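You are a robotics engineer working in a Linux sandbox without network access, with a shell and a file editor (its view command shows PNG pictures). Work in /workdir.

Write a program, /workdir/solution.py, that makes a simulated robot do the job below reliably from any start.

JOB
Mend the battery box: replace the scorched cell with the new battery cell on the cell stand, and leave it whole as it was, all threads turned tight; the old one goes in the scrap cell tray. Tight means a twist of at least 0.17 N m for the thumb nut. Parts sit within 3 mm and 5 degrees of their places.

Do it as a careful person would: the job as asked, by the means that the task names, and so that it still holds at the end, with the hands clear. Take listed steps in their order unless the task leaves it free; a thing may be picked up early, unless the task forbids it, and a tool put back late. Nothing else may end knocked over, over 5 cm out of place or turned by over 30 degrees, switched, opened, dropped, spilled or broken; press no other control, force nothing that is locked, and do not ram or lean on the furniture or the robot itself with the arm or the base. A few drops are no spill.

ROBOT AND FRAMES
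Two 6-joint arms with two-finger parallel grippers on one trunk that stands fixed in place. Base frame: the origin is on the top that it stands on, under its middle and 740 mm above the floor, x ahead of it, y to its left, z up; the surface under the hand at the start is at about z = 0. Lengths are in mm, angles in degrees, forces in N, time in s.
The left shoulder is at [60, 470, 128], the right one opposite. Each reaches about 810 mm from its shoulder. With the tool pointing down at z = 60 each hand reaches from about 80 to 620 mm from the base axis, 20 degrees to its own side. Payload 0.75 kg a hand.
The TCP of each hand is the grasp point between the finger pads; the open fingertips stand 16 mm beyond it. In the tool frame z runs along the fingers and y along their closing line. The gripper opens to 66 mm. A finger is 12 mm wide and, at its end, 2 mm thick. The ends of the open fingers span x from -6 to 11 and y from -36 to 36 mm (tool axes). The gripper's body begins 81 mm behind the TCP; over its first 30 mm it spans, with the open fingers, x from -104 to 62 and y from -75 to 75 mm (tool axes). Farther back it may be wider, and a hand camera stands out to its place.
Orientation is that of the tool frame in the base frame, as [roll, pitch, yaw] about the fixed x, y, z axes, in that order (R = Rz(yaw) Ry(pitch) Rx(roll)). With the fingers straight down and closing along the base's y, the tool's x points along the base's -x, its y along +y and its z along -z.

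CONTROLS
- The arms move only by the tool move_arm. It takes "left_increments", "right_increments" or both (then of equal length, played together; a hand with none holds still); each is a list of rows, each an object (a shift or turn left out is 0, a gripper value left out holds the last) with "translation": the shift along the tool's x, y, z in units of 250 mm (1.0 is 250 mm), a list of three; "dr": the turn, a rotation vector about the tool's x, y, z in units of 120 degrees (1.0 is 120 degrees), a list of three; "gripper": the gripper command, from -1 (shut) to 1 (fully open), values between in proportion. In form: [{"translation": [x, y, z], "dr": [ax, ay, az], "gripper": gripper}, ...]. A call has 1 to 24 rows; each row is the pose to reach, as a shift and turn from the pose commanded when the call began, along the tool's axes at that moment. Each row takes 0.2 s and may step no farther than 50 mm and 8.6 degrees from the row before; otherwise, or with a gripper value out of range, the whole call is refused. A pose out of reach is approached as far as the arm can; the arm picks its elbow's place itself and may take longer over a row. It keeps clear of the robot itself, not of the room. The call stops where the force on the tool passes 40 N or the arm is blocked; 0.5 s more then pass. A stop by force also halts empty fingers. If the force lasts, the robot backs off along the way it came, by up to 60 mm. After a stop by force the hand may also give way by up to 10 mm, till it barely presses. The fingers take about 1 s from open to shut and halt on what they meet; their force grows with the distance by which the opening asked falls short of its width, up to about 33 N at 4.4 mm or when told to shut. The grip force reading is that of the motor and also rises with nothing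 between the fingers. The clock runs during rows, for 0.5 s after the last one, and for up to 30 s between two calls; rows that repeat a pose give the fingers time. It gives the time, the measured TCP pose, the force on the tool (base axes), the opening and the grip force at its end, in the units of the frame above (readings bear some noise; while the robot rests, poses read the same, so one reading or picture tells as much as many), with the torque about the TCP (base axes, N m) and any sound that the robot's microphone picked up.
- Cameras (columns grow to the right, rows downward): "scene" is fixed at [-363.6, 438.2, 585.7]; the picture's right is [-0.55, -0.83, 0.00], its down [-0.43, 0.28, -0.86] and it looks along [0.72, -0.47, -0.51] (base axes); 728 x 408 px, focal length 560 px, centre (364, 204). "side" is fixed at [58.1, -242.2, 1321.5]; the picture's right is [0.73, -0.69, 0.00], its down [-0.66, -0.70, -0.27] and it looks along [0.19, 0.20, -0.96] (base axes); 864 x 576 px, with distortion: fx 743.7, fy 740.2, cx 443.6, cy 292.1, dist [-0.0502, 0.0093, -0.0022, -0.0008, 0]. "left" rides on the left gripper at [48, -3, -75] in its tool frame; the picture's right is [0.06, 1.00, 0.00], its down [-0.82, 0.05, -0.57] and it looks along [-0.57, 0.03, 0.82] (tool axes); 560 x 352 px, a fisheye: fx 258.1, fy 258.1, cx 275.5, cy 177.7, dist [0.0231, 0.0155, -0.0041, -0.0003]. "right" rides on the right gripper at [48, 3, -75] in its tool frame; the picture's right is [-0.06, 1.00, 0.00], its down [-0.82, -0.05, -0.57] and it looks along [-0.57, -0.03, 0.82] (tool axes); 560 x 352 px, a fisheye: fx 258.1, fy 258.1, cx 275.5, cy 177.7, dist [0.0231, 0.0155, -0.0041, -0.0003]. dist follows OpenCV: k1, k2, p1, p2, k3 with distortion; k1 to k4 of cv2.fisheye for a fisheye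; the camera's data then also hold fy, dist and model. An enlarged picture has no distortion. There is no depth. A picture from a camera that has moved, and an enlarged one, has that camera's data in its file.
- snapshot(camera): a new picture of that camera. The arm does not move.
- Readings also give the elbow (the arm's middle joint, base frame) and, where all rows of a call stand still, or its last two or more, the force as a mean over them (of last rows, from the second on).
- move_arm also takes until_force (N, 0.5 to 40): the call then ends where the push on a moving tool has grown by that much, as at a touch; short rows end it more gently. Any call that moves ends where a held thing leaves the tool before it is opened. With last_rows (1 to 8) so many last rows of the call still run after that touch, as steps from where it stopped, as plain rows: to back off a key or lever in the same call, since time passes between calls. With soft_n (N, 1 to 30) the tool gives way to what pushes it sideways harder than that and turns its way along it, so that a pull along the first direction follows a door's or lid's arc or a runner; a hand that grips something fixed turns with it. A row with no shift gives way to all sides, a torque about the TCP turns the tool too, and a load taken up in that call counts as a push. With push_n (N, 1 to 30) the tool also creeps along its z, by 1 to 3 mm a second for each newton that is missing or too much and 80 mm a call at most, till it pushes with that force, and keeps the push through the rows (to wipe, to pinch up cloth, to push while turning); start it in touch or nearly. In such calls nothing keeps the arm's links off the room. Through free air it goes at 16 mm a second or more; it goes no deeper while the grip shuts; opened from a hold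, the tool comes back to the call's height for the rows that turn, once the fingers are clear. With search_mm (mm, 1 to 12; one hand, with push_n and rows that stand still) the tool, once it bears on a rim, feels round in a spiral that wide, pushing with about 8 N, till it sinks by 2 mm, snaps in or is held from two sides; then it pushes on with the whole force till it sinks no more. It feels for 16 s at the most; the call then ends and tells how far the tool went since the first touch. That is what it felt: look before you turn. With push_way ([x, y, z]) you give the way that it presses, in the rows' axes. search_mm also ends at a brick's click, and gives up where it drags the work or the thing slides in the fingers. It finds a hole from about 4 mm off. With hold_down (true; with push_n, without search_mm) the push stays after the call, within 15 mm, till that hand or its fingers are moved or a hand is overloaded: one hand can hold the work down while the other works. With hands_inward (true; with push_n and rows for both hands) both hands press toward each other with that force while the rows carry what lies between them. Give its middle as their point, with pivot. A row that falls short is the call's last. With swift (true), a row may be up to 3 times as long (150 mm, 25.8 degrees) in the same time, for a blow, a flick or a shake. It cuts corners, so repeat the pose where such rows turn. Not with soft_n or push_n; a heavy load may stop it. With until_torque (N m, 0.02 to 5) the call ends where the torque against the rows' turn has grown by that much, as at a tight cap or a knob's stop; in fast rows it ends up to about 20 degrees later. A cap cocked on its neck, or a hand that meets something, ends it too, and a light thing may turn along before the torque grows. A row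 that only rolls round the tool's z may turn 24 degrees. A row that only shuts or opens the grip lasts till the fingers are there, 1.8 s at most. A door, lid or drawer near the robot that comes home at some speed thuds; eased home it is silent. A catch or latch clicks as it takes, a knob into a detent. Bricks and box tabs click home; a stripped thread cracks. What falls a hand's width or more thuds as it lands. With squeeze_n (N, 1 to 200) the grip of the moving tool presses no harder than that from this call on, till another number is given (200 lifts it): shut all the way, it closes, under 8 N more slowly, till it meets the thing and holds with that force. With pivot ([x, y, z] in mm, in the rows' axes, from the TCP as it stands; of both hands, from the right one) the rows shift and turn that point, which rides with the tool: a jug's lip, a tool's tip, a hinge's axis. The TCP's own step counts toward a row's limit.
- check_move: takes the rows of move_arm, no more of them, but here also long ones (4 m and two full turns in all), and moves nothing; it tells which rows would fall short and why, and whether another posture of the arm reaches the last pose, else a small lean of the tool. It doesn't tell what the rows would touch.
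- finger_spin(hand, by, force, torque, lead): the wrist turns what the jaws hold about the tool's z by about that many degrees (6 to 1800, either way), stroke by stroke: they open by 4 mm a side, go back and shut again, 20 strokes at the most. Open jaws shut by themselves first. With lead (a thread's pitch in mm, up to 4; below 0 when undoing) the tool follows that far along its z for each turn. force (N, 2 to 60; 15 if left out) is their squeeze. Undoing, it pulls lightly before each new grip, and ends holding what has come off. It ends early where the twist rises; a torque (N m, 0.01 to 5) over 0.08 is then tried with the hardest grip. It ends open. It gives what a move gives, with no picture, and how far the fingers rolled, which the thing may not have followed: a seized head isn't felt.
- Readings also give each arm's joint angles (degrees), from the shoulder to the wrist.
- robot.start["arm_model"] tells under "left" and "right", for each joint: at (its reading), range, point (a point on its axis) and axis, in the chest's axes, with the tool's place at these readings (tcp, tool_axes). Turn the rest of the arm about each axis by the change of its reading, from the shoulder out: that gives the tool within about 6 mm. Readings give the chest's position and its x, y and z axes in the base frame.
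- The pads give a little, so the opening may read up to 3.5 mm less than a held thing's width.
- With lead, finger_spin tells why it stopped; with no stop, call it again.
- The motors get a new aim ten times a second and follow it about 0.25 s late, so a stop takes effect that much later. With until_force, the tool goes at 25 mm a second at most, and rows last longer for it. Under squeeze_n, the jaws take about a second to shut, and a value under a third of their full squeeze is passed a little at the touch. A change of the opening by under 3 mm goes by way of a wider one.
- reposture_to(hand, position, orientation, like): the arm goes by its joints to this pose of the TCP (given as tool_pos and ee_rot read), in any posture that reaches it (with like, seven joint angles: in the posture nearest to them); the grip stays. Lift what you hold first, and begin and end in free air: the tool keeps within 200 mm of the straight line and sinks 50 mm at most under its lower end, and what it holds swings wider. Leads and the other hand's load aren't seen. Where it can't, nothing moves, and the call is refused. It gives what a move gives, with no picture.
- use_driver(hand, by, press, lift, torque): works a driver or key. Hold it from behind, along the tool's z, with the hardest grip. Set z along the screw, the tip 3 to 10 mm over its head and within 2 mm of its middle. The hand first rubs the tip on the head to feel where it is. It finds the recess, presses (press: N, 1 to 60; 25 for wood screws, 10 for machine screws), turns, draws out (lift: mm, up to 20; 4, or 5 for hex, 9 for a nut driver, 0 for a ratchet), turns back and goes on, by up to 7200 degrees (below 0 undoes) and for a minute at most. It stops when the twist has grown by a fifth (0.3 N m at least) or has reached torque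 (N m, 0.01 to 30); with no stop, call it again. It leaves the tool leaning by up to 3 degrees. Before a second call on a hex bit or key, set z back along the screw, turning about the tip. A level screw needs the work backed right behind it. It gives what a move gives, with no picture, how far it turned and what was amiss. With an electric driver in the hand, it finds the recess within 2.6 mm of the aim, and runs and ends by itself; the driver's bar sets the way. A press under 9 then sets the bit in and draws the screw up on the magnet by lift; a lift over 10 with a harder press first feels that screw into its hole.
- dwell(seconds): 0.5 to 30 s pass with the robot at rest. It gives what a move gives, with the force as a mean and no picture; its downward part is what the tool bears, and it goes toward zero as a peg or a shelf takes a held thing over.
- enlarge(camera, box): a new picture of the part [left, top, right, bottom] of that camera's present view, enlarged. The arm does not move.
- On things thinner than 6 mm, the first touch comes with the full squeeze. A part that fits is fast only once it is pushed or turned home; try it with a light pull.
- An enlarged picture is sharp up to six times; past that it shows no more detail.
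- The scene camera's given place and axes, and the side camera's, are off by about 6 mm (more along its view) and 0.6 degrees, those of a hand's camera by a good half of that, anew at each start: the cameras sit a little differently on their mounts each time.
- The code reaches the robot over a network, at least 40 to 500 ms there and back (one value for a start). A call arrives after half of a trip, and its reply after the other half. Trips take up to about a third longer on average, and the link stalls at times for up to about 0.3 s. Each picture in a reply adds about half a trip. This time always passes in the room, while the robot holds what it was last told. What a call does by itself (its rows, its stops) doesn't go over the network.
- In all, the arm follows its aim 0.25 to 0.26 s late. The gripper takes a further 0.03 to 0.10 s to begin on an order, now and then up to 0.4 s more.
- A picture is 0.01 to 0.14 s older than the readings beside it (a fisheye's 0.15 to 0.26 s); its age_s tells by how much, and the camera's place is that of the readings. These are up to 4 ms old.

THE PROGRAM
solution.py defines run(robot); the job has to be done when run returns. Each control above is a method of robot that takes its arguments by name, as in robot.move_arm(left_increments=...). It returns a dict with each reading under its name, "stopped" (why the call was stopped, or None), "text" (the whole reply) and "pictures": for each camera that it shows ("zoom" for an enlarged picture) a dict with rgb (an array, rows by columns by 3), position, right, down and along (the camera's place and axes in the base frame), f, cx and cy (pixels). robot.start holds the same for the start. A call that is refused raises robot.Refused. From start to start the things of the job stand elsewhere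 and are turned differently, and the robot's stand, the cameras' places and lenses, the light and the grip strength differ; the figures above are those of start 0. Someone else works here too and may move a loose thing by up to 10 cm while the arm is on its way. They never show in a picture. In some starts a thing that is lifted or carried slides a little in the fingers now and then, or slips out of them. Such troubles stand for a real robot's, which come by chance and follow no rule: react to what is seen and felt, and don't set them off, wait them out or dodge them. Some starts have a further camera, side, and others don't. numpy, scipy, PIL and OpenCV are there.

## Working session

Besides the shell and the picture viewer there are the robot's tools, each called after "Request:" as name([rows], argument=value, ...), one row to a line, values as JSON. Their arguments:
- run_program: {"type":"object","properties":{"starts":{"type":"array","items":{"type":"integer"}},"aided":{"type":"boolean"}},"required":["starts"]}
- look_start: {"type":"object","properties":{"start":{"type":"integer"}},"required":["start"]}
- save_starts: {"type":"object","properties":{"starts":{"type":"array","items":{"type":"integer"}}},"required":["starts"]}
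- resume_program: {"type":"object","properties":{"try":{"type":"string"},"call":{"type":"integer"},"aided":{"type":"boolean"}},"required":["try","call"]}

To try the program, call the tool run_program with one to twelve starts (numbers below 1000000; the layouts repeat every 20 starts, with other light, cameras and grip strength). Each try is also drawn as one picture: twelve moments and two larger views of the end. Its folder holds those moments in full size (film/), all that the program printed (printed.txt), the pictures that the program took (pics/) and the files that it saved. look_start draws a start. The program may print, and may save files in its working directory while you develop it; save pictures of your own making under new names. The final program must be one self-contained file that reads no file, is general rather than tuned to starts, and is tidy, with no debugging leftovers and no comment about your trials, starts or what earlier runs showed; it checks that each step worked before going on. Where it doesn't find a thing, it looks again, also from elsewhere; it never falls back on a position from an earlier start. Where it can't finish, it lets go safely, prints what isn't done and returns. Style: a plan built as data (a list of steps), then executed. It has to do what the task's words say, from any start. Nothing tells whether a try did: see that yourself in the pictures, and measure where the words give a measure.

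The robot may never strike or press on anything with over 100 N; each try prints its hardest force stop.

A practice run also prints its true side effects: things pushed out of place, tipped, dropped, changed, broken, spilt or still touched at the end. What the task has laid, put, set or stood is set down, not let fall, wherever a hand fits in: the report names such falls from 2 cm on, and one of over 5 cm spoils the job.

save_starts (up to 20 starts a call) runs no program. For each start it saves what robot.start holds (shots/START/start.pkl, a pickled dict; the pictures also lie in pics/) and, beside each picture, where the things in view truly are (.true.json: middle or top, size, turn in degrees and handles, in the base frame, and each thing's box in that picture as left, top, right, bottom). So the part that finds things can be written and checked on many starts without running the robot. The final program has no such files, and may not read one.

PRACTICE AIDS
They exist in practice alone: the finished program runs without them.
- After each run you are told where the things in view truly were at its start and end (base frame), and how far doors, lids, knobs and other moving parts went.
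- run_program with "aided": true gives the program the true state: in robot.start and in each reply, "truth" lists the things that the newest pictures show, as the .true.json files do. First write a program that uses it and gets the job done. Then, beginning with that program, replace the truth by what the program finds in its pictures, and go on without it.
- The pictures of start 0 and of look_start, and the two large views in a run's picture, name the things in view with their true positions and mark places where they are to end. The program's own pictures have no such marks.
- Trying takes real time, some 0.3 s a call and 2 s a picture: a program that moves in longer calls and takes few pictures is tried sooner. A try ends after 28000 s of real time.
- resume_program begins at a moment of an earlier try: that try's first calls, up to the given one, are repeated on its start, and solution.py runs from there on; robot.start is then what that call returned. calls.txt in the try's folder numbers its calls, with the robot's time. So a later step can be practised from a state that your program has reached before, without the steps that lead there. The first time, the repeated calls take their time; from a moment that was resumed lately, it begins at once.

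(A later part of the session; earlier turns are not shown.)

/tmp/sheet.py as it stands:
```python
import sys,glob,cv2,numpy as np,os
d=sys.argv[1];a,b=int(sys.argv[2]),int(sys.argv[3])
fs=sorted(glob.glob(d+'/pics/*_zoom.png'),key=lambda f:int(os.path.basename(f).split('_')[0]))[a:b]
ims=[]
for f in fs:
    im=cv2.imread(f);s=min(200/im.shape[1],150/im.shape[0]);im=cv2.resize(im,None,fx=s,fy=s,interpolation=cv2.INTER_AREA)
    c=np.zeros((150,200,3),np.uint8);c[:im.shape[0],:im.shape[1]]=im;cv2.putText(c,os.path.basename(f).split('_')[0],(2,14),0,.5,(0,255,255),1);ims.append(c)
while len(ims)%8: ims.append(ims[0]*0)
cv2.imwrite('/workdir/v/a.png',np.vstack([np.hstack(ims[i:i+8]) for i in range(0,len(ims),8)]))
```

View /workdir/v/a.png

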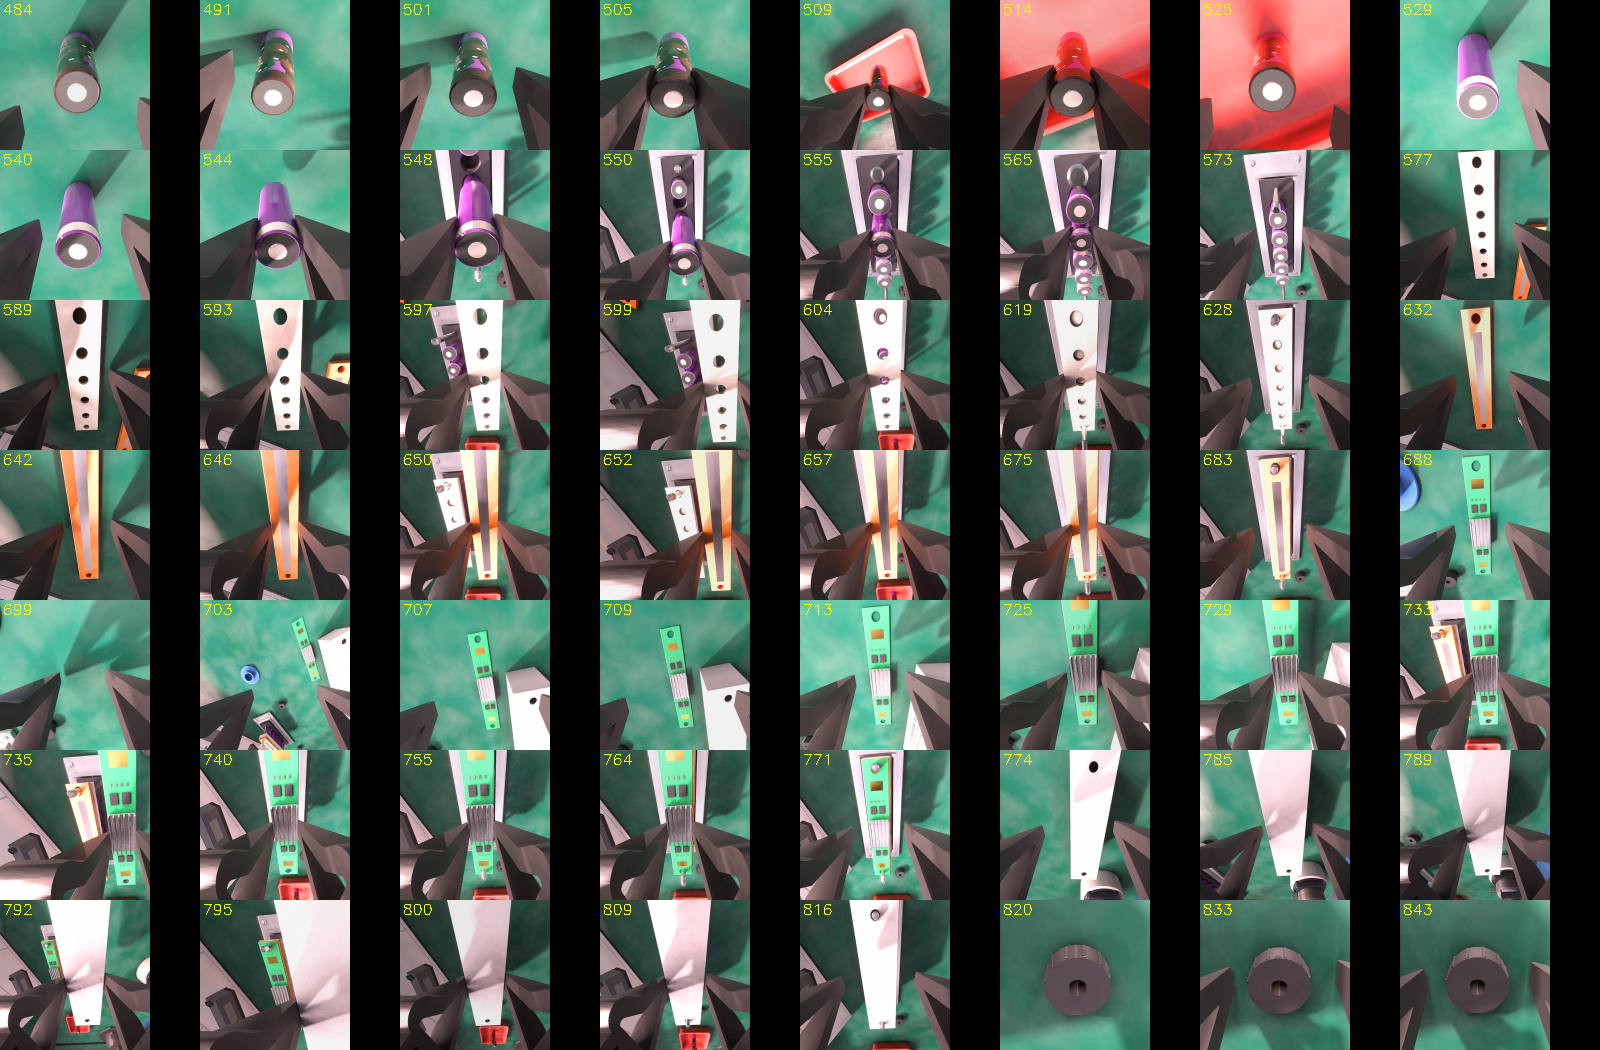

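Request:
run_program(starts=[810,811,814,815,816,817,818,819,1008,1018,1004,1013])

```text
start 810: the program ran to its end; ended at 1829 s after 1107 calls; force stops 2, the hardest at 55 N; side effects: none; picture: runs/035_start810/film.png
truly, at the start (base frame, mm): battery cell middle [155.0, -224.0, 33.0], turned 30.0 degrees; battery hood middle [210.0, -40.0, 63.0], turned -90.0 degrees; thumb nut middle [210.0, 26.0, 109.0], turned -90.0 degrees; thumb nut middle [210.0, -106.0, 109.0], turned -90.0 degrees; scrap cell tray top [190.0, 290.0, 3.0], turned -90.0 degrees; battery box leaflet middle [477.0, -81.0, 133.0], turned -92.0 degrees; cell carrier middle [210.0, -40.0, 60.0], turned -90.0 degrees; scrap cell tray middle [190.0, 290.0, 15.0], turned -90.0 degrees; cell stand middle [150.0, -280.0, 9.0], turned -90.0 degrees
truly, at the end (base frame, mm): battery cell middle [210.0, -63.0, 45.0], turned 51.0 degrees; battery hood middle [210.0, -40.0, 63.0], turned -90.0 degrees; thumb nut middle [211.0, 26.0, 109.0], turned -13.0 degrees; thumb nut middle [209.0, -106.0, 109.0], turned -18.0 degrees; scrap cell tray top [190.0, 290.0, 3.0], turned -90.0 degrees; scrap cell tray middle [190.0, 290.0, 15.0], turned -90.0 degrees; cell stand middle [150.0, -280.0, 9.0], turned -90.0 degrees
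take off the contact bar: the bar has slipped out of the fingers
put back the spacer: the spacer is not seen where it should be
put back the spacer: stopped in row 5 (right hand): the force on the tool passed its limit at 45 N (the readings are from after the stop); the commanded pose is now the measured one
put back the spacer: stopped in row 4 (right hand): the force on the tool passed its limit at 55 N (the readings are from after the stop); the commanded pose is now the measured one
put back the hood: the hood is not seen where it should be
Done: the cell is replaced, the box closed and both nuts are tight.

start 811: the program ran to its end; ended at 1727 s after 1001 calls; force stops 0; side effects: none; picture: runs/035_start811/film.png
truly, at the start (base frame, mm): battery cell middle [78.0, -137.0, 33.0], turned -86.0 degrees; battery hood middle [210.0, -90.0, 63.0], turned -90.0 degrees; thumb nut middle [210.0, -24.0, 109.0], turned -90.0 degrees; thumb nut middle [210.0, -156.0, 109.0], turned -90.0 degrees; scrap cell tray top [190.0, 240.0, 3.0], turned -90.0 degrees; battery box leaflet middle [395.0, -146.0, 133.0], turned -85.0 degrees; cell carrier middle [210.0, -90.0, 60.0], turned -90.0 degrees; scrap cell tray middle [190.0, 240.0, 15.0], turned -90.0 degrees; cell stand middle [150.0, -330.0, 9.0], turned -90.0 degrees; steel weight middle [-65.0, 110.0, 10.0], turned -92.0 degrees
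truly, at the end (base frame, mm): battery cell middle [210.0, -112.0, 45.0], turned -84.0 degrees; battery hood middle [210.0, -89.0, 63.0], turned -91.0 degrees; thumb nut middle [211.0, -24.0, 109.0], turned 161.0 degrees; thumb nut middle [210.0, -156.0, 109.0], turned -17.0 degrees; scorched cell middle [191.0, 239.0, 37.0], turned -149.0 degrees; scrap cell tray top [190.0, 240.0, 3.0], turned -90.0 degrees; cell stand middle [150.0, -330.0, 9.0], turned -90.0 degrees; scrap cell tray middle [190.0, 240.0, 15.0], turned -90.0 degrees; battery box leaflet middle [395.0, -146.0, 133.0], turned -85.0 degrees
take off the board: the board has slipped out of the fingers
take off the board: stopped in row 1 (right hand): the held thing left the tool; the commanded pose is now the measured one
Done: the cell is replaced, the box closed and both nuts are tight.

start 814: the program ran to its end; ended at 1537 s after 970 calls; force stops 0; side effects: none; picture: runs/035_start814/film.png
truly, at the start (base frame, mm): battery cell middle [289.0, -27.0, 33.0], turned -6.0 degrees; battery hood middle [160.0, -40.0, 63.0], turned -90.0 degrees; thumb nut middle [160.0, 26.0, 109.0], turned -90.0 degrees; thumb nut middle [160.0, -106.0, 109.0], turned -90.0 degrees; scrap cell tray top [140.0, 290.0, 3.0], turned -90.0 degrees; battery box leaflet middle [449.0, -86.0, 133.0], turned -90.0 degrees; cell carrier middle [160.0, -40.0, 60.0], turned -90.0 degrees; scrap cell tray middle [140.0, 290.0, 15.0], turned -90.0 degrees; cell stand middle [100.0, -280.0, 9.0], turned -90.0 degrees
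truly, at the end (base frame, mm): battery cell middle [159.0, -64.0, 45.0], turned 33.0 degrees; battery hood middle [160.0, -41.0, 63.0], turned -90.0 degrees; thumb nut middle [160.0, 26.0, 109.0], turned -19.0 degrees; thumb nut middle [159.0, -106.0, 109.0], turned -21.0 degrees; scrap cell tray middle [140.0, 290.0, 15.0], turned -90.0 degrees; cell stand middle [100.0, -280.0, 9.0], turned -90.0 degrees
Done: the cell is replaced, the box closed and both nuts are tight.

start 815: the program ran to its end; ended at 1503 s after 950 calls; force stops 0; side effects: none; picture: runs/035_start815/film.png
truly, at the start (base frame, mm): battery cell middle [133.0, -38.0, 33.0], turned -88.0 degrees; battery hood middle [310.0, -40.0, 63.0], turned -90.0 degrees; thumb nut middle [310.0, 26.0, 109.0], turned -90.0 degrees; thumb nut middle [310.0, -106.0, 109.0], turned -90.0 degrees; scrap cell tray top [290.0, 290.0, 3.0], turned -90.0 degrees; cell carrier middle [310.0, -40.0, 60.0], turned -90.0 degrees; cell stand middle [250.0, -280.0, 9.0], turned -90.0 degrees; scrap cell tray middle [290.0, 290.0, 15.0], turned -90.0 degrees; battery box leaflet middle [548.0, -35.0, 133.0], turned -74.0 degrees; steel weight middle [35.0, 160.0, 10.0], turned -92.0 degrees
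truly, at the end (base frame, mm): battery cell middle [310.0, -62.0, 45.0], turned -71.0 degrees; battery hood middle [310.0, -40.0, 63.0], turned -90.0 degrees; thumb nut middle [311.0, 26.0, 109.0], turned -19.0 degrees; thumb nut middle [309.0, -106.0, 109.0], turned 160.0 degrees; scorched cell middle [290.0, 290.0, 37.0], turned -70.0 degrees; scrap cell tray top [290.0, 290.0, 3.0], turned -90.0 degrees; scrap cell tray middle [290.0, 290.0, 15.0], turned -90.0 degrees; cell stand middle [250.0, -280.0, 9.0], turned -90.0 degrees
Done: the cell is replaced, the box closed and both nuts are tight.

start 816: the program ran to its end; ended at 1712 s after 1005 calls; force stops 0; side effects: none; picture: runs/035_start816/film.png
truly, at the start (base frame, mm): battery cell middle [57.0, -166.0, 33.0], turned 122.0 degrees; battery hood middle [210.0, -90.0, 63.0], turned -90.0 degrees; thumb nut middle [210.0, -24.0, 109.0], turned -90.0 degrees; thumb nut middle [210.0, -156.0, 109.0], turned -90.0 degrees; scrap cell tray top [190.0, 240.0, 3.0], turned -90.0 degrees; cell carrier middle [210.0, -90.0, 60.0], turned -90.0 degrees; battery box leaflet middle [430.0, -155.0, 133.0], turned -107.0 degrees; scrap cell tray middle [190.0, 240.0, 15.0], turned -90.0 degrees; cell stand middle [150.0, -330.0, 9.0], turned -90.0 degrees; steel weight middle [-65.0, 110.0, 10.0], turned -92.0 degrees
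truly, at the end (base frame, mm): battery cell middle [210.0, -114.0, 45.0], turned 124.0 degrees; battery hood middle [211.0, -90.0, 63.0], turned -90.0 degrees; thumb nut middle [211.0, -24.0, 109.0], turned -20.0 degrees; thumb nut middle [210.0, -156.0, 109.0], turned 62.0 degrees; scorched cell middle [190.0, 239.0, 37.0], turned -90.0 degrees; scrap cell tray top [190.0, 240.0, 3.0], turned -90.0 degrees; cell stand middle [150.0, -330.0, 9.0], turned -90.0 degrees; scrap cell tray middle [190.0, 240.0, 15.0], turned -90.0 degrees; battery box leaflet middle [430.0, -155.0, 133.0], turned -107.0 degrees
Done: the cell is replaced, the box closed and both nuts are tight.

start 817: the program ran to its end; ended at 1466 s after 964 calls; force stops 0; side effects: none; picture: runs/035_start817/film.png
truly, at the start (base frame, mm): battery cell middle [55.0, -125.0, 33.0], turned -149.0 degrees; battery hood middle [210.0, -90.0, 63.0], turned -90.0 degrees; thumb nut middle [210.0, -24.0, 109.0], turned -90.0 degrees; thumb nut middle [210.0, -156.0, 109.0], turned -90.0 degrees; scrap cell tray top [190.0, 240.0, 3.0], turned -90.0 degrees; battery box leaflet middle [409.0, -169.0, 133.0], turned -103.0 degrees; cell carrier middle [210.0, -90.0, 60.0], turned -90.0 degrees; cell stand middle [150.0, -330.0, 9.0], turned -90.0 degrees; scrap cell tray middle [190.0, 240.0, 15.0], turned -90.0 degrees; steel weight middle [-65.0, 110.0, 10.0], turned -92.0 degrees
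truly, at the end (base frame, mm): battery cell middle [210.0, -112.0, 45.0], turned -152.0 degrees; battery hood middle [210.0, -89.0, 63.0], turned -90.0 degrees; thumb nut middle [210.0, -24.0, 109.0], turned -19.0 degrees; thumb nut middle [209.0, -156.0, 109.0], turned -70.0 degrees; scorched cell middle [190.0, 240.0, 37.0], turned -50.0 degrees; scrap cell tray top [190.0, 240.0, 3.0], turned -90.0 degrees; cell stand middle [150.0, -330.0, 9.0], turned -90.0 degrees; scrap cell tray middle [190.0, 240.0, 15.0], turned -90.0 degrees; battery box leaflet middle [409.0, -169.0, 133.0], turned -103.0 degrees
Done: the cell is replaced, the box closed and both nuts are tight.

start 818: the program ran to its end; ended at 1647 s after 936 calls; force stops 0; side effects: none; picture: runs/035_start818/film.png
truly, at the start (base frame, mm): battery cell middle [180.0, -148.0, 33.0], turned 8.0 degrees; battery hood middle [210.0, 10.0, 63.0], turned -90.0 degrees; thumb nut middle [210.0, 76.0, 109.0], turned -90.0 degrees; thumb nut middle [210.0, -56.0, 109.0], turned -90.0 degrees; scrap cell tray top [309.0, 50.0, 3.0], turned -94.0 degrees; scrap cell tray middle [309.0, 50.0, 15.0], turned -94.0 degrees; battery box leaflet middle [501.0, 65.0, 133.0], turned -85.0 degrees; cell carrier middle [210.0, 10.0, 60.0], turned -90.0 degrees; cell stand middle [150.0, -230.0, 9.0], turned -90.0 degrees; steel weight middle [-65.0, 210.0, 10.0], turned -92.0 degrees
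truly, at the end (base frame, mm): battery cell middle [209.0, -13.0, 45.0], turned 27.0 degrees; battery hood middle [210.0, 11.0, 63.0], turned -91.0 degrees; thumb nut middle [210.0, 77.0, 109.0], turned 85.0 degrees; thumb nut middle [210.0, -55.0, 109.0], turned -20.0 degrees; scorched cell middle [310.0, 49.0, 37.0], turned -54.0 degrees; scrap cell tray top [309.0, 50.0, 3.0], turned -94.0 degrees; cell stand middle [150.0, -230.0, 9.0], turned -90.0 degrees
Done: the cell is replaced, the box closed and both nuts are tight.

start 819: the program ran to its end; ended at 1701 s after 1018 calls; force stops 0; side effects: none; picture: runs/035_start819/film.png
truly, at the start (base frame, mm): battery cell middle [180.0, -323.0, 33.0], turned 27.0 degrees; battery hood middle [310.0, -90.0, 63.0], turned -90.0 degrees; thumb nut middle [310.0, -24.0, 109.0], turned -90.0 degrees; thumb nut middle [310.0, -156.0, 109.0], turned -90.0 degrees; scrap cell tray top [290.0, 240.0, 3.0], turned -90.0 degrees; cell carrier middle [310.0, -90.0, 60.0], turned -90.0 degrees; cell stand middle [250.0, -330.0, 9.0], turned -90.0 degrees; scrap cell tray middle [290.0, 240.0, 15.0], turned -90.0 degrees; steel weight middle [35.0, 110.0, 10.0], turned -92.0 degrees; battery box leaflet middle [590.0, 22.0, 133.0], turned -82.0 degrees
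truly, at the end (base frame, mm): battery cell middle [310.0, -113.0, 45.0], turned 64.0 degrees; battery hood middle [310.0, -90.0, 63.0], turned -90.0 degrees; thumb nut middle [311.0, -24.0, 109.0], turned -78.0 degrees; thumb nut middle [309.0, -156.0, 109.0], turned -18.0 degrees; scorched cell middle [291.0, 240.0, 37.0], turned -89.0 degrees; scrap cell tray top [290.0, 240.0, 3.0], turned -90.0 degrees; cell stand middle [250.0, -330.0, 9.0], turned -90.0 degrees; scrap cell tray middle [290.0, 240.0, 15.0], turned -90.0 degrees
put back the spacer: the spacer is not seen where it should be
Done: the cell is replaced, the box closed and both nuts are tight.

start 1008: the program ran to its end; ended at 1522 s after 962 calls; force stops 0; side effects: none; picture: runs/035_start1008/film.png
truly, at the start (base frame, mm): battery cell middle [233.0, -103.0, 33.0], turned 39.0 degrees; battery hood middle [110.0, -40.0, 63.0], turned -90.0 degrees; thumb nut middle [110.0, 26.0, 109.0], turned -90.0 degrees; thumb nut middle [110.0, -106.0, 109.0], turned -90.0 degrees; scrap cell tray top [90.0, 290.0, 3.0], turned -90.0 degrees; battery box leaflet middle [373.0, -171.0, 133.0], turned -92.0 degrees; cell carrier middle [110.0, -40.0, 60.0], turned -90.0 degrees; scrap cell tray middle [90.0, 290.0, 15.0], turned -90.0 degrees
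truly, at the end (base frame, mm): battery cell middle [109.0, -63.0, 45.0], turned -39.0 degrees; battery hood middle [110.0, -40.0, 63.0], turned -91.0 degrees; thumb nut middle [110.0, 26.0, 109.0], turned -78.0 degrees; thumb nut middle [109.0, -106.0, 109.0], turned -29.0 degrees; battery box leaflet middle [373.0, -171.0, 133.0], turned -92.0 degrees; scrap cell tray middle [90.0, 290.0, 15.0], turned -90.0 degrees; cell stand middle [50.0, -280.0, 9.0], turned -90.0 degrees
Done: the cell is replaced, the box closed and both nuts are tight.

start 1018: the program ran to its end; ended at 1489 s after 945 calls; force stops 0; side effects: none; picture: runs/035_start1018/film.png
truly, at the start (base frame, mm): battery cell middle [180.0, -148.0, 33.0], turned 8.0 degrees; battery hood middle [210.0, 10.0, 63.0], turned -90.0 degrees; thumb nut middle [210.0, 76.0, 109.0], turned -90.0 degrees; thumb nut middle [210.0, -56.0, 109.0], turned -90.0 degrees; scrap cell tray top [309.0, 50.0, 3.0], turned -94.0 degrees; scrap cell tray middle [309.0, 50.0, 15.0], turned -94.0 degrees; cell stand middle [150.0, -230.0, 9.0], turned -90.0 degrees; cell carrier middle [210.0, 10.0, 60.0], turned -90.0 degrees; battery box leaflet middle [501.0, 65.0, 133.0], turned -85.0 degrees; steel weight middle [-65.0, 210.0, 10.0], turned -92.0 degrees
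truly, at the end (base frame, mm): battery cell middle [210.0, -13.0, 45.0], turned 32.0 degrees; battery hood middle [210.0, 10.0, 63.0], turned -91.0 degrees; thumb nut middle [211.0, 76.0, 109.0], turned -22.0 degrees; thumb nut middle [210.0, -56.0, 109.0], turned -37.0 degrees; scorched cell middle [310.0, 49.0, 37.0], turned -54.0 degrees; scrap cell tray top [309.0, 50.0, 3.0], turned -94.0 degrees; cell stand middle [150.0, -230.0, 9.0], turned -90.0 degrees
Done: the cell is replaced, the box closed and both nuts are tight.

start 1004: the program ran to its end; ended at 1595 s after 986 calls; force stops 0; side effects: none; picture: runs/035_start1004/film.png
truly, at the start (base frame, mm): battery cell middle [227.0, -236.0, 33.0], turned -121.0 degrees; battery hood middle [160.0, -90.0, 63.0], turned -90.0 degrees; thumb nut middle [160.0, -24.0, 109.0], turned -90.0 degrees; thumb nut middle [160.0, -156.0, 109.0], turned -90.0 degrees; scrap cell tray top [140.0, 240.0, 3.0], turned -90.0 degrees; battery box leaflet middle [382.0, -170.0, 133.0], turned -91.0 degrees; cell carrier middle [160.0, -90.0, 60.0], turned -90.0 degrees; cell stand middle [100.0, -330.0, 9.0], turned -90.0 degrees; scrap cell tray middle [140.0, 240.0, 15.0], turned -90.0 degrees
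truly, at the end (base frame, mm): battery cell middle [160.0, -113.0, 45.0], turned 159.0 degrees; battery hood middle [160.0, -90.0, 63.0], turned -90.0 degrees; thumb nut middle [161.0, -24.0, 109.0], turned -17.0 degrees; thumb nut middle [160.0, -156.0, 109.0], turned -17.0 degrees; scorched cell middle [140.0, 240.0, 37.0], turned -70.0 degrees; scrap cell tray top [140.0, 240.0, 3.0], turned -90.0 degrees; cell stand middle [100.0, -330.0, 9.0], turned -90.0 degrees; battery box leaflet middle [382.0, -170.0, 133.0], turned -91.0 degrees; scrap cell tray middle [140.0, 240.0, 15.0], turned -90.0 degrees
Done: the cell is replaced, the box closed and both nuts are tight.

start 1013: the program ran to its end; ended at 1882 s after 980 calls; force stops 0; side effects: none; picture: runs/035_start1013/film.png
truly, at the start (base frame, mm): battery cell middle [88.0, -163.0, 33.0], turned 5.0 degrees; battery hood middle [210.0, -90.0, 63.0], turned -90.0 degrees; thumb nut middle [210.0, -24.0, 109.0], turned -90.0 degrees; thumb nut middle [210.0, -156.0, 109.0], turned -90.0 degrees; scrap cell tray top [190.0, 240.0, 3.0], turned -90.0 degrees; battery box leaflet middle [448.0, -5.0, 133.0], turned -103.0 degrees; cell carrier middle [210.0, -90.0, 60.0], turned -90.0 degrees; scrap cell tray middle [190.0, 240.0, 15.0], turned -90.0 degrees; cell stand middle [150.0, -330.0, 9.0], turned -90.0 degrees
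truly, at the end (base frame, mm): battery cell middle [210.0, -112.0, 45.0], turned 6.0 degrees; battery hood middle [210.0, -89.0, 63.0], turned -90.0 degrees; thumb nut middle [211.0, -24.0, 109.0], turned -148.0 degrees; thumb nut middle [210.0, -156.0, 109.0], turned -18.0 degrees; scorched cell middle [191.0, 241.0, 37.0], turned -50.0 degrees; scrap cell tray top [190.0, 240.0, 3.0], turned -90.0 degrees; cell stand middle [150.0, -330.0, 9.0], turned -90.0 degrees; scrap cell tray middle [190.0, 240.0, 15.0], turned -90.0 degrees
put on the left thumb nut: the left nut is not seen where it should be
Done: the cell is replaced, the box closed and both nuts are tight.
```

```bash
cd /workdir; tail -5 /tmp/dry2.txt | cut -c1-200; wc -l /tmp/dry2.txt; python3 - <<'EOF'
import cv2,glob,numpy as np
ims=[cv2.imread(f'runs/035_start{s}/film.png')[620:980,:640] for s in (810,814,1008)]
cv2.imwrite('v/a.png',np.hstack(ims))
EOF
```

```text
                                                                                    ~~~~~~~~^^^^^^^^^^^
  File "/workdir/dev/t34.py", line 5, in bench_at
    S=pickle.load(open(run_dir(run,start)+'/states.pkl','rb'))[title];b=Bench(FakeRobot(int(start)%20));b.relief=Relief(S['relief'])
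                  ~~~~^^^^^^^^^^^^^^^^^^^^^^^^^^^^^^^^^^^^^^^
FileNotFoundError: [Errno 2] No such file or directory: '/workdir/runs/034_start709/states.pkl'
12 /tmp/dry2.txt
```

View /workdir/v/a.png

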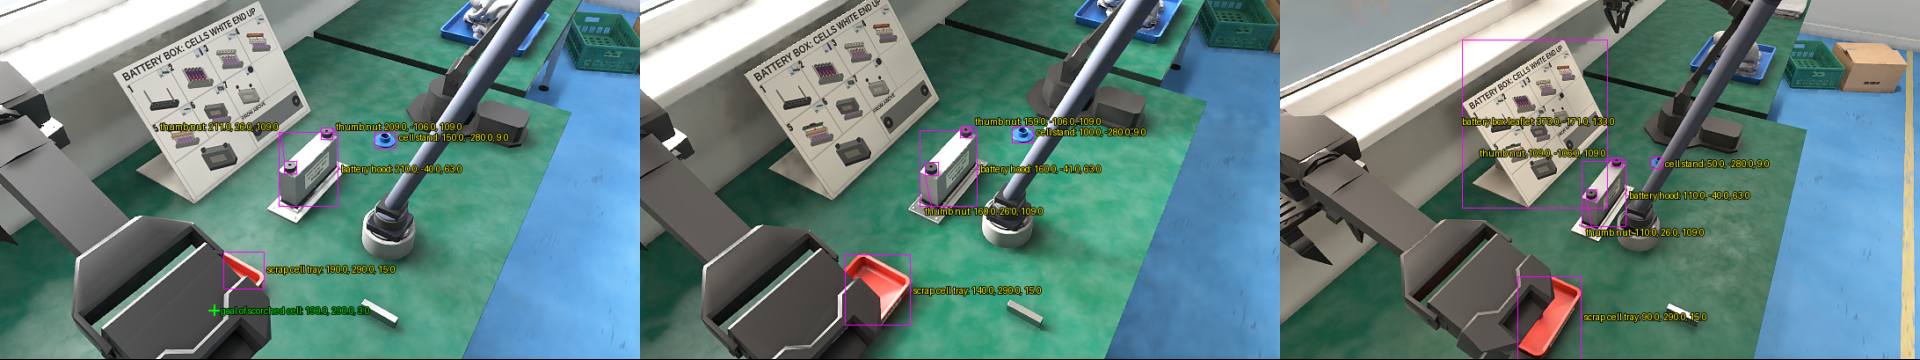

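View /workdir/runs/035_start810/film.png

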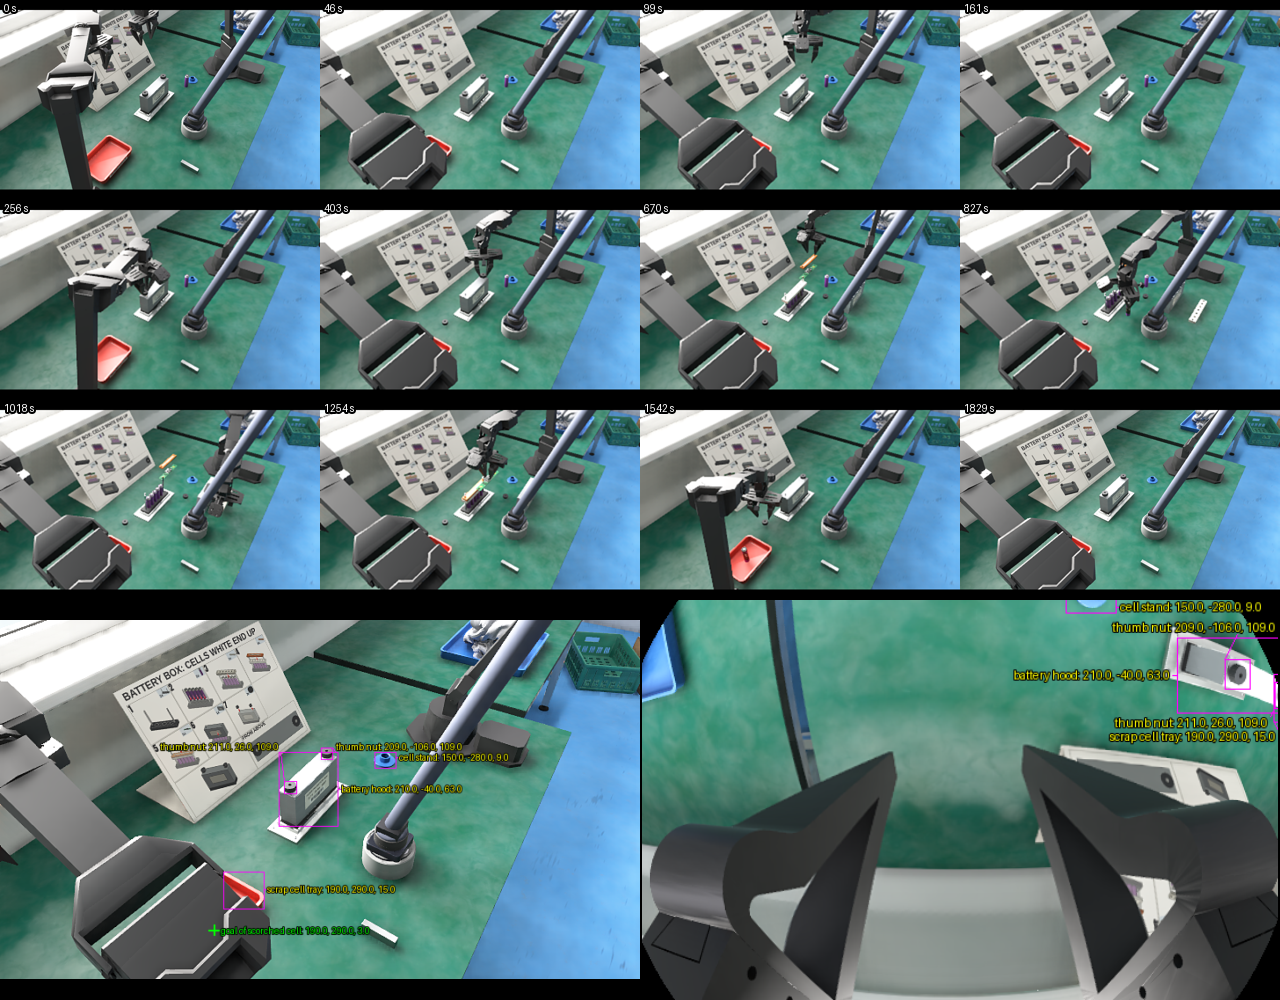

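```bash
cd /workdir; python3 - <<'EOF'
import cv2,glob,numpy as np
ims=[cv2.imread(f'runs/035_start{s}/film.png')[400:600] for s in (814,1008)]
cv2.imwrite('v/b.png',np.vstack(ims))
EOF
python3 /tmp/sheet.py runs/035_start810 78 118; grep -n -i "stop" runs/035_start810/calls.txt | head; awk '$2>975 && $2<1130' runs/035_start810/calls.txt | awk '{printf "%s:%s:%s ", $1,$2,substr($4,1,2)}'
```

```text
579:976.3:mo 580:979.0:mo 581:980.2:dw 582:980.5:en 583:986.0:mo 584:987.2:dw 585:987.4:en 586:996.1:dw 587:996.3:en 588:998.5:mo 589:1000.1:mo 590:1001.5:mo 591:1003.0:mo 592:1004.3:mo 593:1005.7:mo 594:1007.8:mo 595:1009.5:mo 596:1010.7:dw 597:1010.9:en 598:1012.6:mo 599:1014.9:mo 600:1016.6:mo 601:1017.9:mo 602:1019.0:mo 603:1019.9:mo 604:1020.8:mo 605:1021.7:mo 606:1022.7:mo 607:1023.8:mo 608:1025.0:dw 609:1025.2:en 610:1026.7:mo 611:1028.2:mo 612:1029.5:dw 613:1029.6:en 614:1033.1:mo 615:1038.8:mo 616:1044.5:mo 617:1045.8:mo 618:1046.7:mo 619:1048.0:dw 620:1048.2:en 621:1050.0:mo 622:1051.3:mo 623:1052.7:mo 624:1053.8:mo 625:1054.9:mo 626:1055.8:mo 627:1056.9:mo 628:1058.1:mo 629:1059.4:mo 630:1061.3:mo 631:1062.5:dw 632:1062.7:en 633:1065.7:mo 634:1066.9:dw 635:1067.1:en 636:1069.7:mo 637:1071.6:mo 638:1072.7:mo 639:1073.8:mo 640:1074.7:mo 641:1075.6:mo 642:1076.5:mo 643:1077.5:mo 644:1078.5:mo 645:1079.8:dw 646:1080.0:en 647:1081.8:mo 648:1083.3:mo 649:1084.5:dw 650:1084.7:en 651:1090.6:mo 652:1095.1:mo 653:1096.3:dw 654:1096.5:en 655:1098.0:dw 656:1098.2:en 657:1100.7:mo 658:1101.6:mo 659:1102.7:mo 660:1103.9:dw 661:1104.1:en 662:1105.7:mo 663:1106.6:mo 664:1107.5:mo 665:1108.7:mo 666:1109.8:mo 667:1110.9:mo 668:1112.2:mo 669:1113.3:mo 670:1114.6:mo 671:1115.9:mo 672:1117.2:mo 673:1118.5:mo 674:1119.6:mo 675:1120.7:mo 676:1121.9:dw 677:1122.1:en 678:1123.5:mo 679:1125.2:mo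 680:1126.7:mo 681:1128.2:mo 682:1129.7:mo 
```

View /workdir/v/b.png

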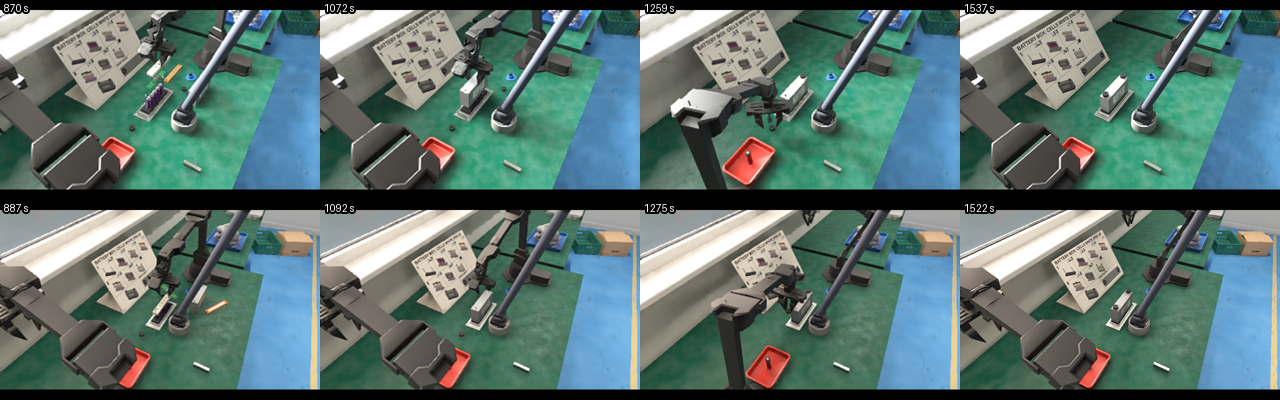

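View /workdir/v/a.png

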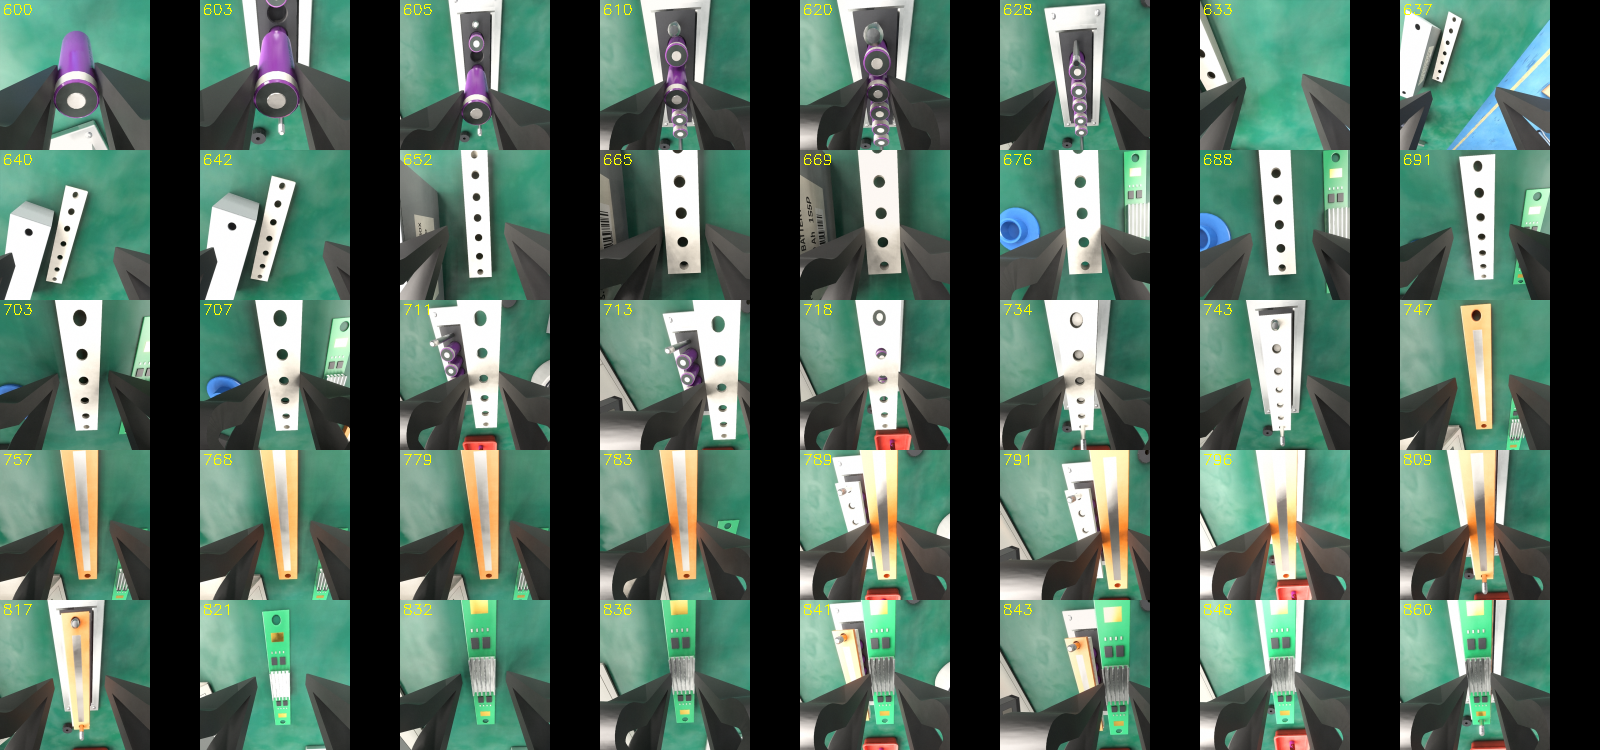

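```bash
cd /workdir/dev; cp ../solution.py final_035.py; ./mk.sh ""; cat src/55_relief.py; cat dry2.py | head -60; cat t34.py
```

```text
1906 solution.py
# ---------------------------------------------------------------- the table

WORK_AREA = (200, 0), 420                              # middle and half width of what the hands reach
TRAVEL_HEIGHT, CARRY_HEIGHT = 90.0, 28.0               # kept over the table by the empty hand, and by a part in it
HEADROOM = 15.0                                        # kept over what stands on the table
ELBOW_ROOM, ELBOW_SLOPE = 100, 2.8                     # near the work, things are no higher than this or lean away
POLE_FOOT, POLE_RADIUS, POLE_SLOPE = 45.0, 25.0, -0.58  # the robot's own camera pole, which leans back


class Relief:
    """How high things stand on the table, on a grid."""

    STEP, CORNER, SIZE, CEILING = 10.0, np.array([-300.0, -750.0]), (105, 151), 280.0

    def __init__(self, heights=None):
        self.heights = np.full(self.SIZE, self.CEILING) if heights is None else heights

    @classmethod
    def carved(cls, views, known):
        """All but the known things. Space counts as free where the green top was seen through it."""
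        levels = np.arange(0, cls.CEILING + 1, 20)
        points = lattice(*(c + cls.STEP * np.arange(n) for c, n in zip(cls.CORNER, cls.SIZE)), levels)
        free, top, votes = points[:, 2] == cls.CEILING, points[::len(levels)], 0
        for view in views:
            free[~free] = view.probe("bare", apply(inv(view.T), points[~free]))[1]
            seen, bare = view.probe("bare or glare", apply(inv(view.T), top))
            votes += (bare - 0.5 * seen) * (view.T[2, 3] / norm(top - view.T[:3, 3])) ** 3
        free[::len(levels)] &= votes > 0                 # shiny things mirror the top; steep views count most
        relief = cls(levels[free.reshape(*cls.SIZE, -1).argmax(2)])
        relief.heights[relief.around(known, 20)] = 0
        relief.make_room(known)
        return relief

    def make_room(self, things):
        """Takes what is hidden near these things to be low or to lean away, but for the robot's own parts."""
        near = self.around(things, ELBOW_ROOM)
        depth = self.STEP * (cv2.distanceTransform(np.uint8(self.heights > 20), cv2.DIST_L2, 5) - 1)
        self.heights[near] = np.minimum(self.heights, np.maximum(ELBOW_SLOPE * depth, ELBOW_ROOM))[near]
        for side in (-1, 1):
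            self.heights[self.footprint(SHOULDER * (1, side, 1) + outline([Round(125, 0)], SHOULDER, 30)[0])] = 60
        for z in range(40, 320, 20):
            radius = POLE_RADIUS if z > 100 else POLE_FOOT
            self.stand(outline([Round(radius, z + radius / 2, x=POLE_SLOPE * max(z - 80, 0))], np.zeros(3), 9)[0])

    def around(self, things, margin):
        return np.any([self.footprint(apply(thing.world, thing.kind.bulk(margin))) for thing in things], 0)

    def footprint(self, points):
        mask = np.zeros(self.SIZE, np.uint8)
        cells = np.round((points[:, :2] - self.CORNER) / self.STEP)[:, ::-1].astype(np.int32)
        return cv2.fillConvexPoly(mask, cv2.convexHull(cells), 1) > 0

    def stand(self, points):
        self.heights = np.maximum(self.heights, self.footprint(points) * points[:, 2].max())

    def furnished(self, things, margin):
        """With these things standing on it, and all made wider by the margin."""
        relief = Relief(self.heights)
        for thing in things:
            relief.stand(apply(thing.world, thing.kind.bulk()))
        size = 2 * int(margin / self.STEP) + 1
        return Relief(cv2.dilate(relief.heights, cv2.getStructuringElement(cv2.MORPH_ELLIPSE, (size, size))))

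    def at(self, points):
        cells = np.clip(np.round((points[..., :2] - self.CORNER) / self.STEP).astype(int), 0, np.subtract(self.SIZE, 1))
        return self.heights[cells[..., 0], cells[..., 1]]

    def clearance(self, points):
        """How far the points lie above what stands on the table."""
        heights = self.at(points)
        return np.where(heights > 0, points[..., 2] - heights, 1e3).min(-1)


def route(arm, goal, bulk, relief):
    """The cheapest way from above the tool to above the goal, as its cost and its waypoints. Height is costly."""
    level, step, slope = (CARRY_HEIGHT, 14, 3.3) if arm.held else (TRAVEL_HEIGHT, 22, 1.5)
    length, change = norm(goal[:2, 3] - arm.tool[:2, 3]), np.subtract(arm.polar(goal), arm.polar(arm.tool))
    leans = np.array([untwist(inv(pointing_down(T[:3, 3], heading_of(T))) @ T) for T in (arm.tool, goal)])
    last = 1 + int(max(length / step, abs(change[1] + change[2]) / 10, norm(leans).sum() / 10))
    detours = lattice(np.roll(np.arange(-14, 6), -14) * step, np.roll(np.arange(-7, 8), -7) * 9)
    low = np.minimum(relief.furnished([], 20).heights, BOX.height)      # tall things may be passed closely at the ends
    reliefs = [Relief(np.maximum(relief.furnished([], margin).heights, low)) for margin in (0, 10, 20)]
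    stages, cost = [], np.where(detours.any(1), np.inf, 0)
    for i in range(last + 1):
        knot, inward = arm.polar(arm.tool) + change * i / last, min(i, last - i)
        relief, floor = reliefs[min(inward, 2)], min(level, 20 + 2 * length * inward / last)
        lean = twist(np.maximum(1 - 10 * np.array([i, last - i]) / (norm(leans) + 1e-9), 0) @ leans)
        distance, heading = knot[0] + detours[:, 0], knot[1] + knot[2] + detours[:, 1]
        place = complex(*arm.shoulder[:2]) + distance * np.exp(1j * RAD * knot[1])
        x, y, z = apply(pointing_down((0, 0, 0), 0) @ lean, bulk).T
        points = place[:, None] + np.exp(1j * RAD * heading)[:, None] * (x + 1j * y)
        top = np.sqrt(np.maximum((UPPER_ARM + FOREARM - 12) ** 2 - distance ** 2, 0)) + SHOULDER[2] - HAND
        need = HEADROOM - relief.clearance(np.stack([points.real, points.imag, z + 0 * points.real], -1))
        need = np.maximum(need, np.minimum(floor - z.min(), np.maximum(top, 20 - z.min())))
        price = 1 + (np.maximum(need + z.min() - level, 0) / 50) ** 2
        price += np.maximum([need - top, 200 - distance, abs(heading - knot[1]) - 148], 0).sum(0)
        came_from = None
        if stages:
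            gaps = np.hypot(abs(place[:, None] - stages[-1][0]), 1.2 * (heading[:, None] - stages[-1][1]))
            costs = np.where(gaps < 2.3 * step, gaps * price[:, None] + cost, np.inf)
            came_from, cost = costs.argmin(1), costs.min(1)
        stages.append((place, heading, need, lean, came_from))
    poses, i = [], 0
    for place, heading, need, lean, came_from in stages[::-1]:
        poses.insert(0, pointing_down((place[i].real, place[i].imag, need[i]), heading[i]) @ lean)
        i = i if came_from is None else came_from[i]
    path = np.array(poses)[:, :3, 3]
    path[[0, -1], 2] = np.maximum(path[[0, -1], 2], (arm.tool[2, 3], goal[2, 3]))
    along = np.r_[0, np.cumsum(norm(np.diff(path[:, :2], axis=0)))]
    arch = np.minimum(np.maximum.accumulate(path[:, 2]), np.maximum.accumulate(path[::-1, 2])[::-1])
    heights = (arch - slope * abs(along - along[:, None])).max(1)
    return cost[0], [at_height(T, z) for T, z in zip(poses, heights)]


# dry runs on recorded maps and arm errors, with random displacements: dry2.py seed count p
import dry
from dry import *
from t34 import bench_at
import warnings;warnings.simplefilter('ignore')
rng=np.random.default_rng(int(sys.argv[1]));PM=float(sys.argv[3]);dirs=[d for d in sorted(glob.glob('/workdir/runs/03[0-9]_start*')) if '509' not in d and '031_start419' not in d]
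rng0=np.random.default_rng(0);rng0.shuffle(dirs);dirs=dirs[int(sys.argv[1])%2::2]
ex=Bench.expect;MOVED=[]
def expect(b,a,t):
    if t.place=='table' and t.kind is not TRAY and sys._getframe(1).f_code.co_name=='straddle' and t.name not in S['seen']:
        S['seen'].add(t.name)
        if t.name in FORCE: t.T=flat(*FORCE[t.name]);b.note(t,None);raise Trouble('moved')
        if rng.random()<PM:
            R=b.standing(10,[t])
            for _ in range(30):
                ang=rng.uniform(0,360);T=pose(rng.uniform(40,100)*rot_z(ang)[:,0])@t.T@flat(0,0,rng.uniform(-25,25))
                if R.at(apply(T,t.kind.bulk())).max()==0: t.T=T;b.note(t,None);MOVED.append((t.name,*T[:2,3].round().astype(int).tolist(),round(yaw_of(T))));raise Trouble('moved')
    return ex(b,a,t)
def find(b,t):
    a=b.nearest_arm(t.T);b.face(a,t.T,200);b.face(a,t.T,70+t.kind.height+t.kind.half[1]);b.note(t,'table',t.T)
Bench.expect=expect;Bench.find=find
OUT=[]
G['print']=dry.print=lambda *a: OUT.append(' '.join(map(str,a))) if 'moved' not in str(a[0]) and not('high' in a[0] and a[2]<200) else 0
CASES=[(run_dir(*x.split(':')[0].split('/')),{x.split(':')[1]:eval(x.split(':')[2])}) for x in sys.argv[4:]]
for d,FORCE in CASES or [(d,{}) for d in (dirs*5)[:int(sys.argv[2])]]:
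    run,st=int(d.split('/')[-1][:3]),int(d[-3:]);ti='take off the left thumb nut';b=bench_at(run,st,ti);b.robot.Refused=Refused;b.relief=relief_of(run,st)[0];Z=pickle.load(open(d+'/states.pkl','rb'))[ti]
    S.update(t=0,calls=0,pics=0,spin=0,top=0,ways=[],len=0,seen=set());OUT.clear();MOVED.clear()
    for a,z in zip(b.arms,Z['arms']): a.errors[:]=z[0];a.q=z[2].copy();a.forget_command()
    try: ok=all(attempt(b,*step) for step in PLAN[5:])
    except Exception: ok=False;traceback.print_exc()
    print(run,st,ok,len(MOVED),*dict.fromkeys(OUT),MOVED if OUT else '',flush=True)
# offline candidates for logged pictures: t34.py run start "state title" thing idx,idx
from load import *
import sys,time
def bench_at(run,start,title):
    S=pickle.load(open(run_dir(run,start)+'/states.pkl','rb'))[title];b=Bench(FakeRobot(int(start)%20));b.relief=Relief(S['relief'])
    for n,(T,place,holder,seat) in S['things'].items(): t=b.things[n];t.T,t.place,t.seat=T,None if holder else place,seat
    return b
if __name__=='__main__':
    run,start,title,name,idx=sys.argv[1:6];b=bench_at(run,start,title);P=pics_of(run,start);t=b.things[name];t.place=None
    for i in map(int,idx.split(',')):
        v=view_of(P[i]);v.free[:]=1;a=b.arms[0]
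        for h in finger_hulls(66): v.cover(apply(inv(a.eye()),h))
        t0=time.time();r=b.candidates(t,[v],t.T[:2,3],170)
        print(start,i,'%.1fs'%(time.time()-t0),[(round(float(m),2),T[:3,3].round().tolist(),round(yaw_of(T)),round(tilt_of(T))) for m,k,T in r[:2]+[x for x in r if x[2][2,3]<15][:1]])
```

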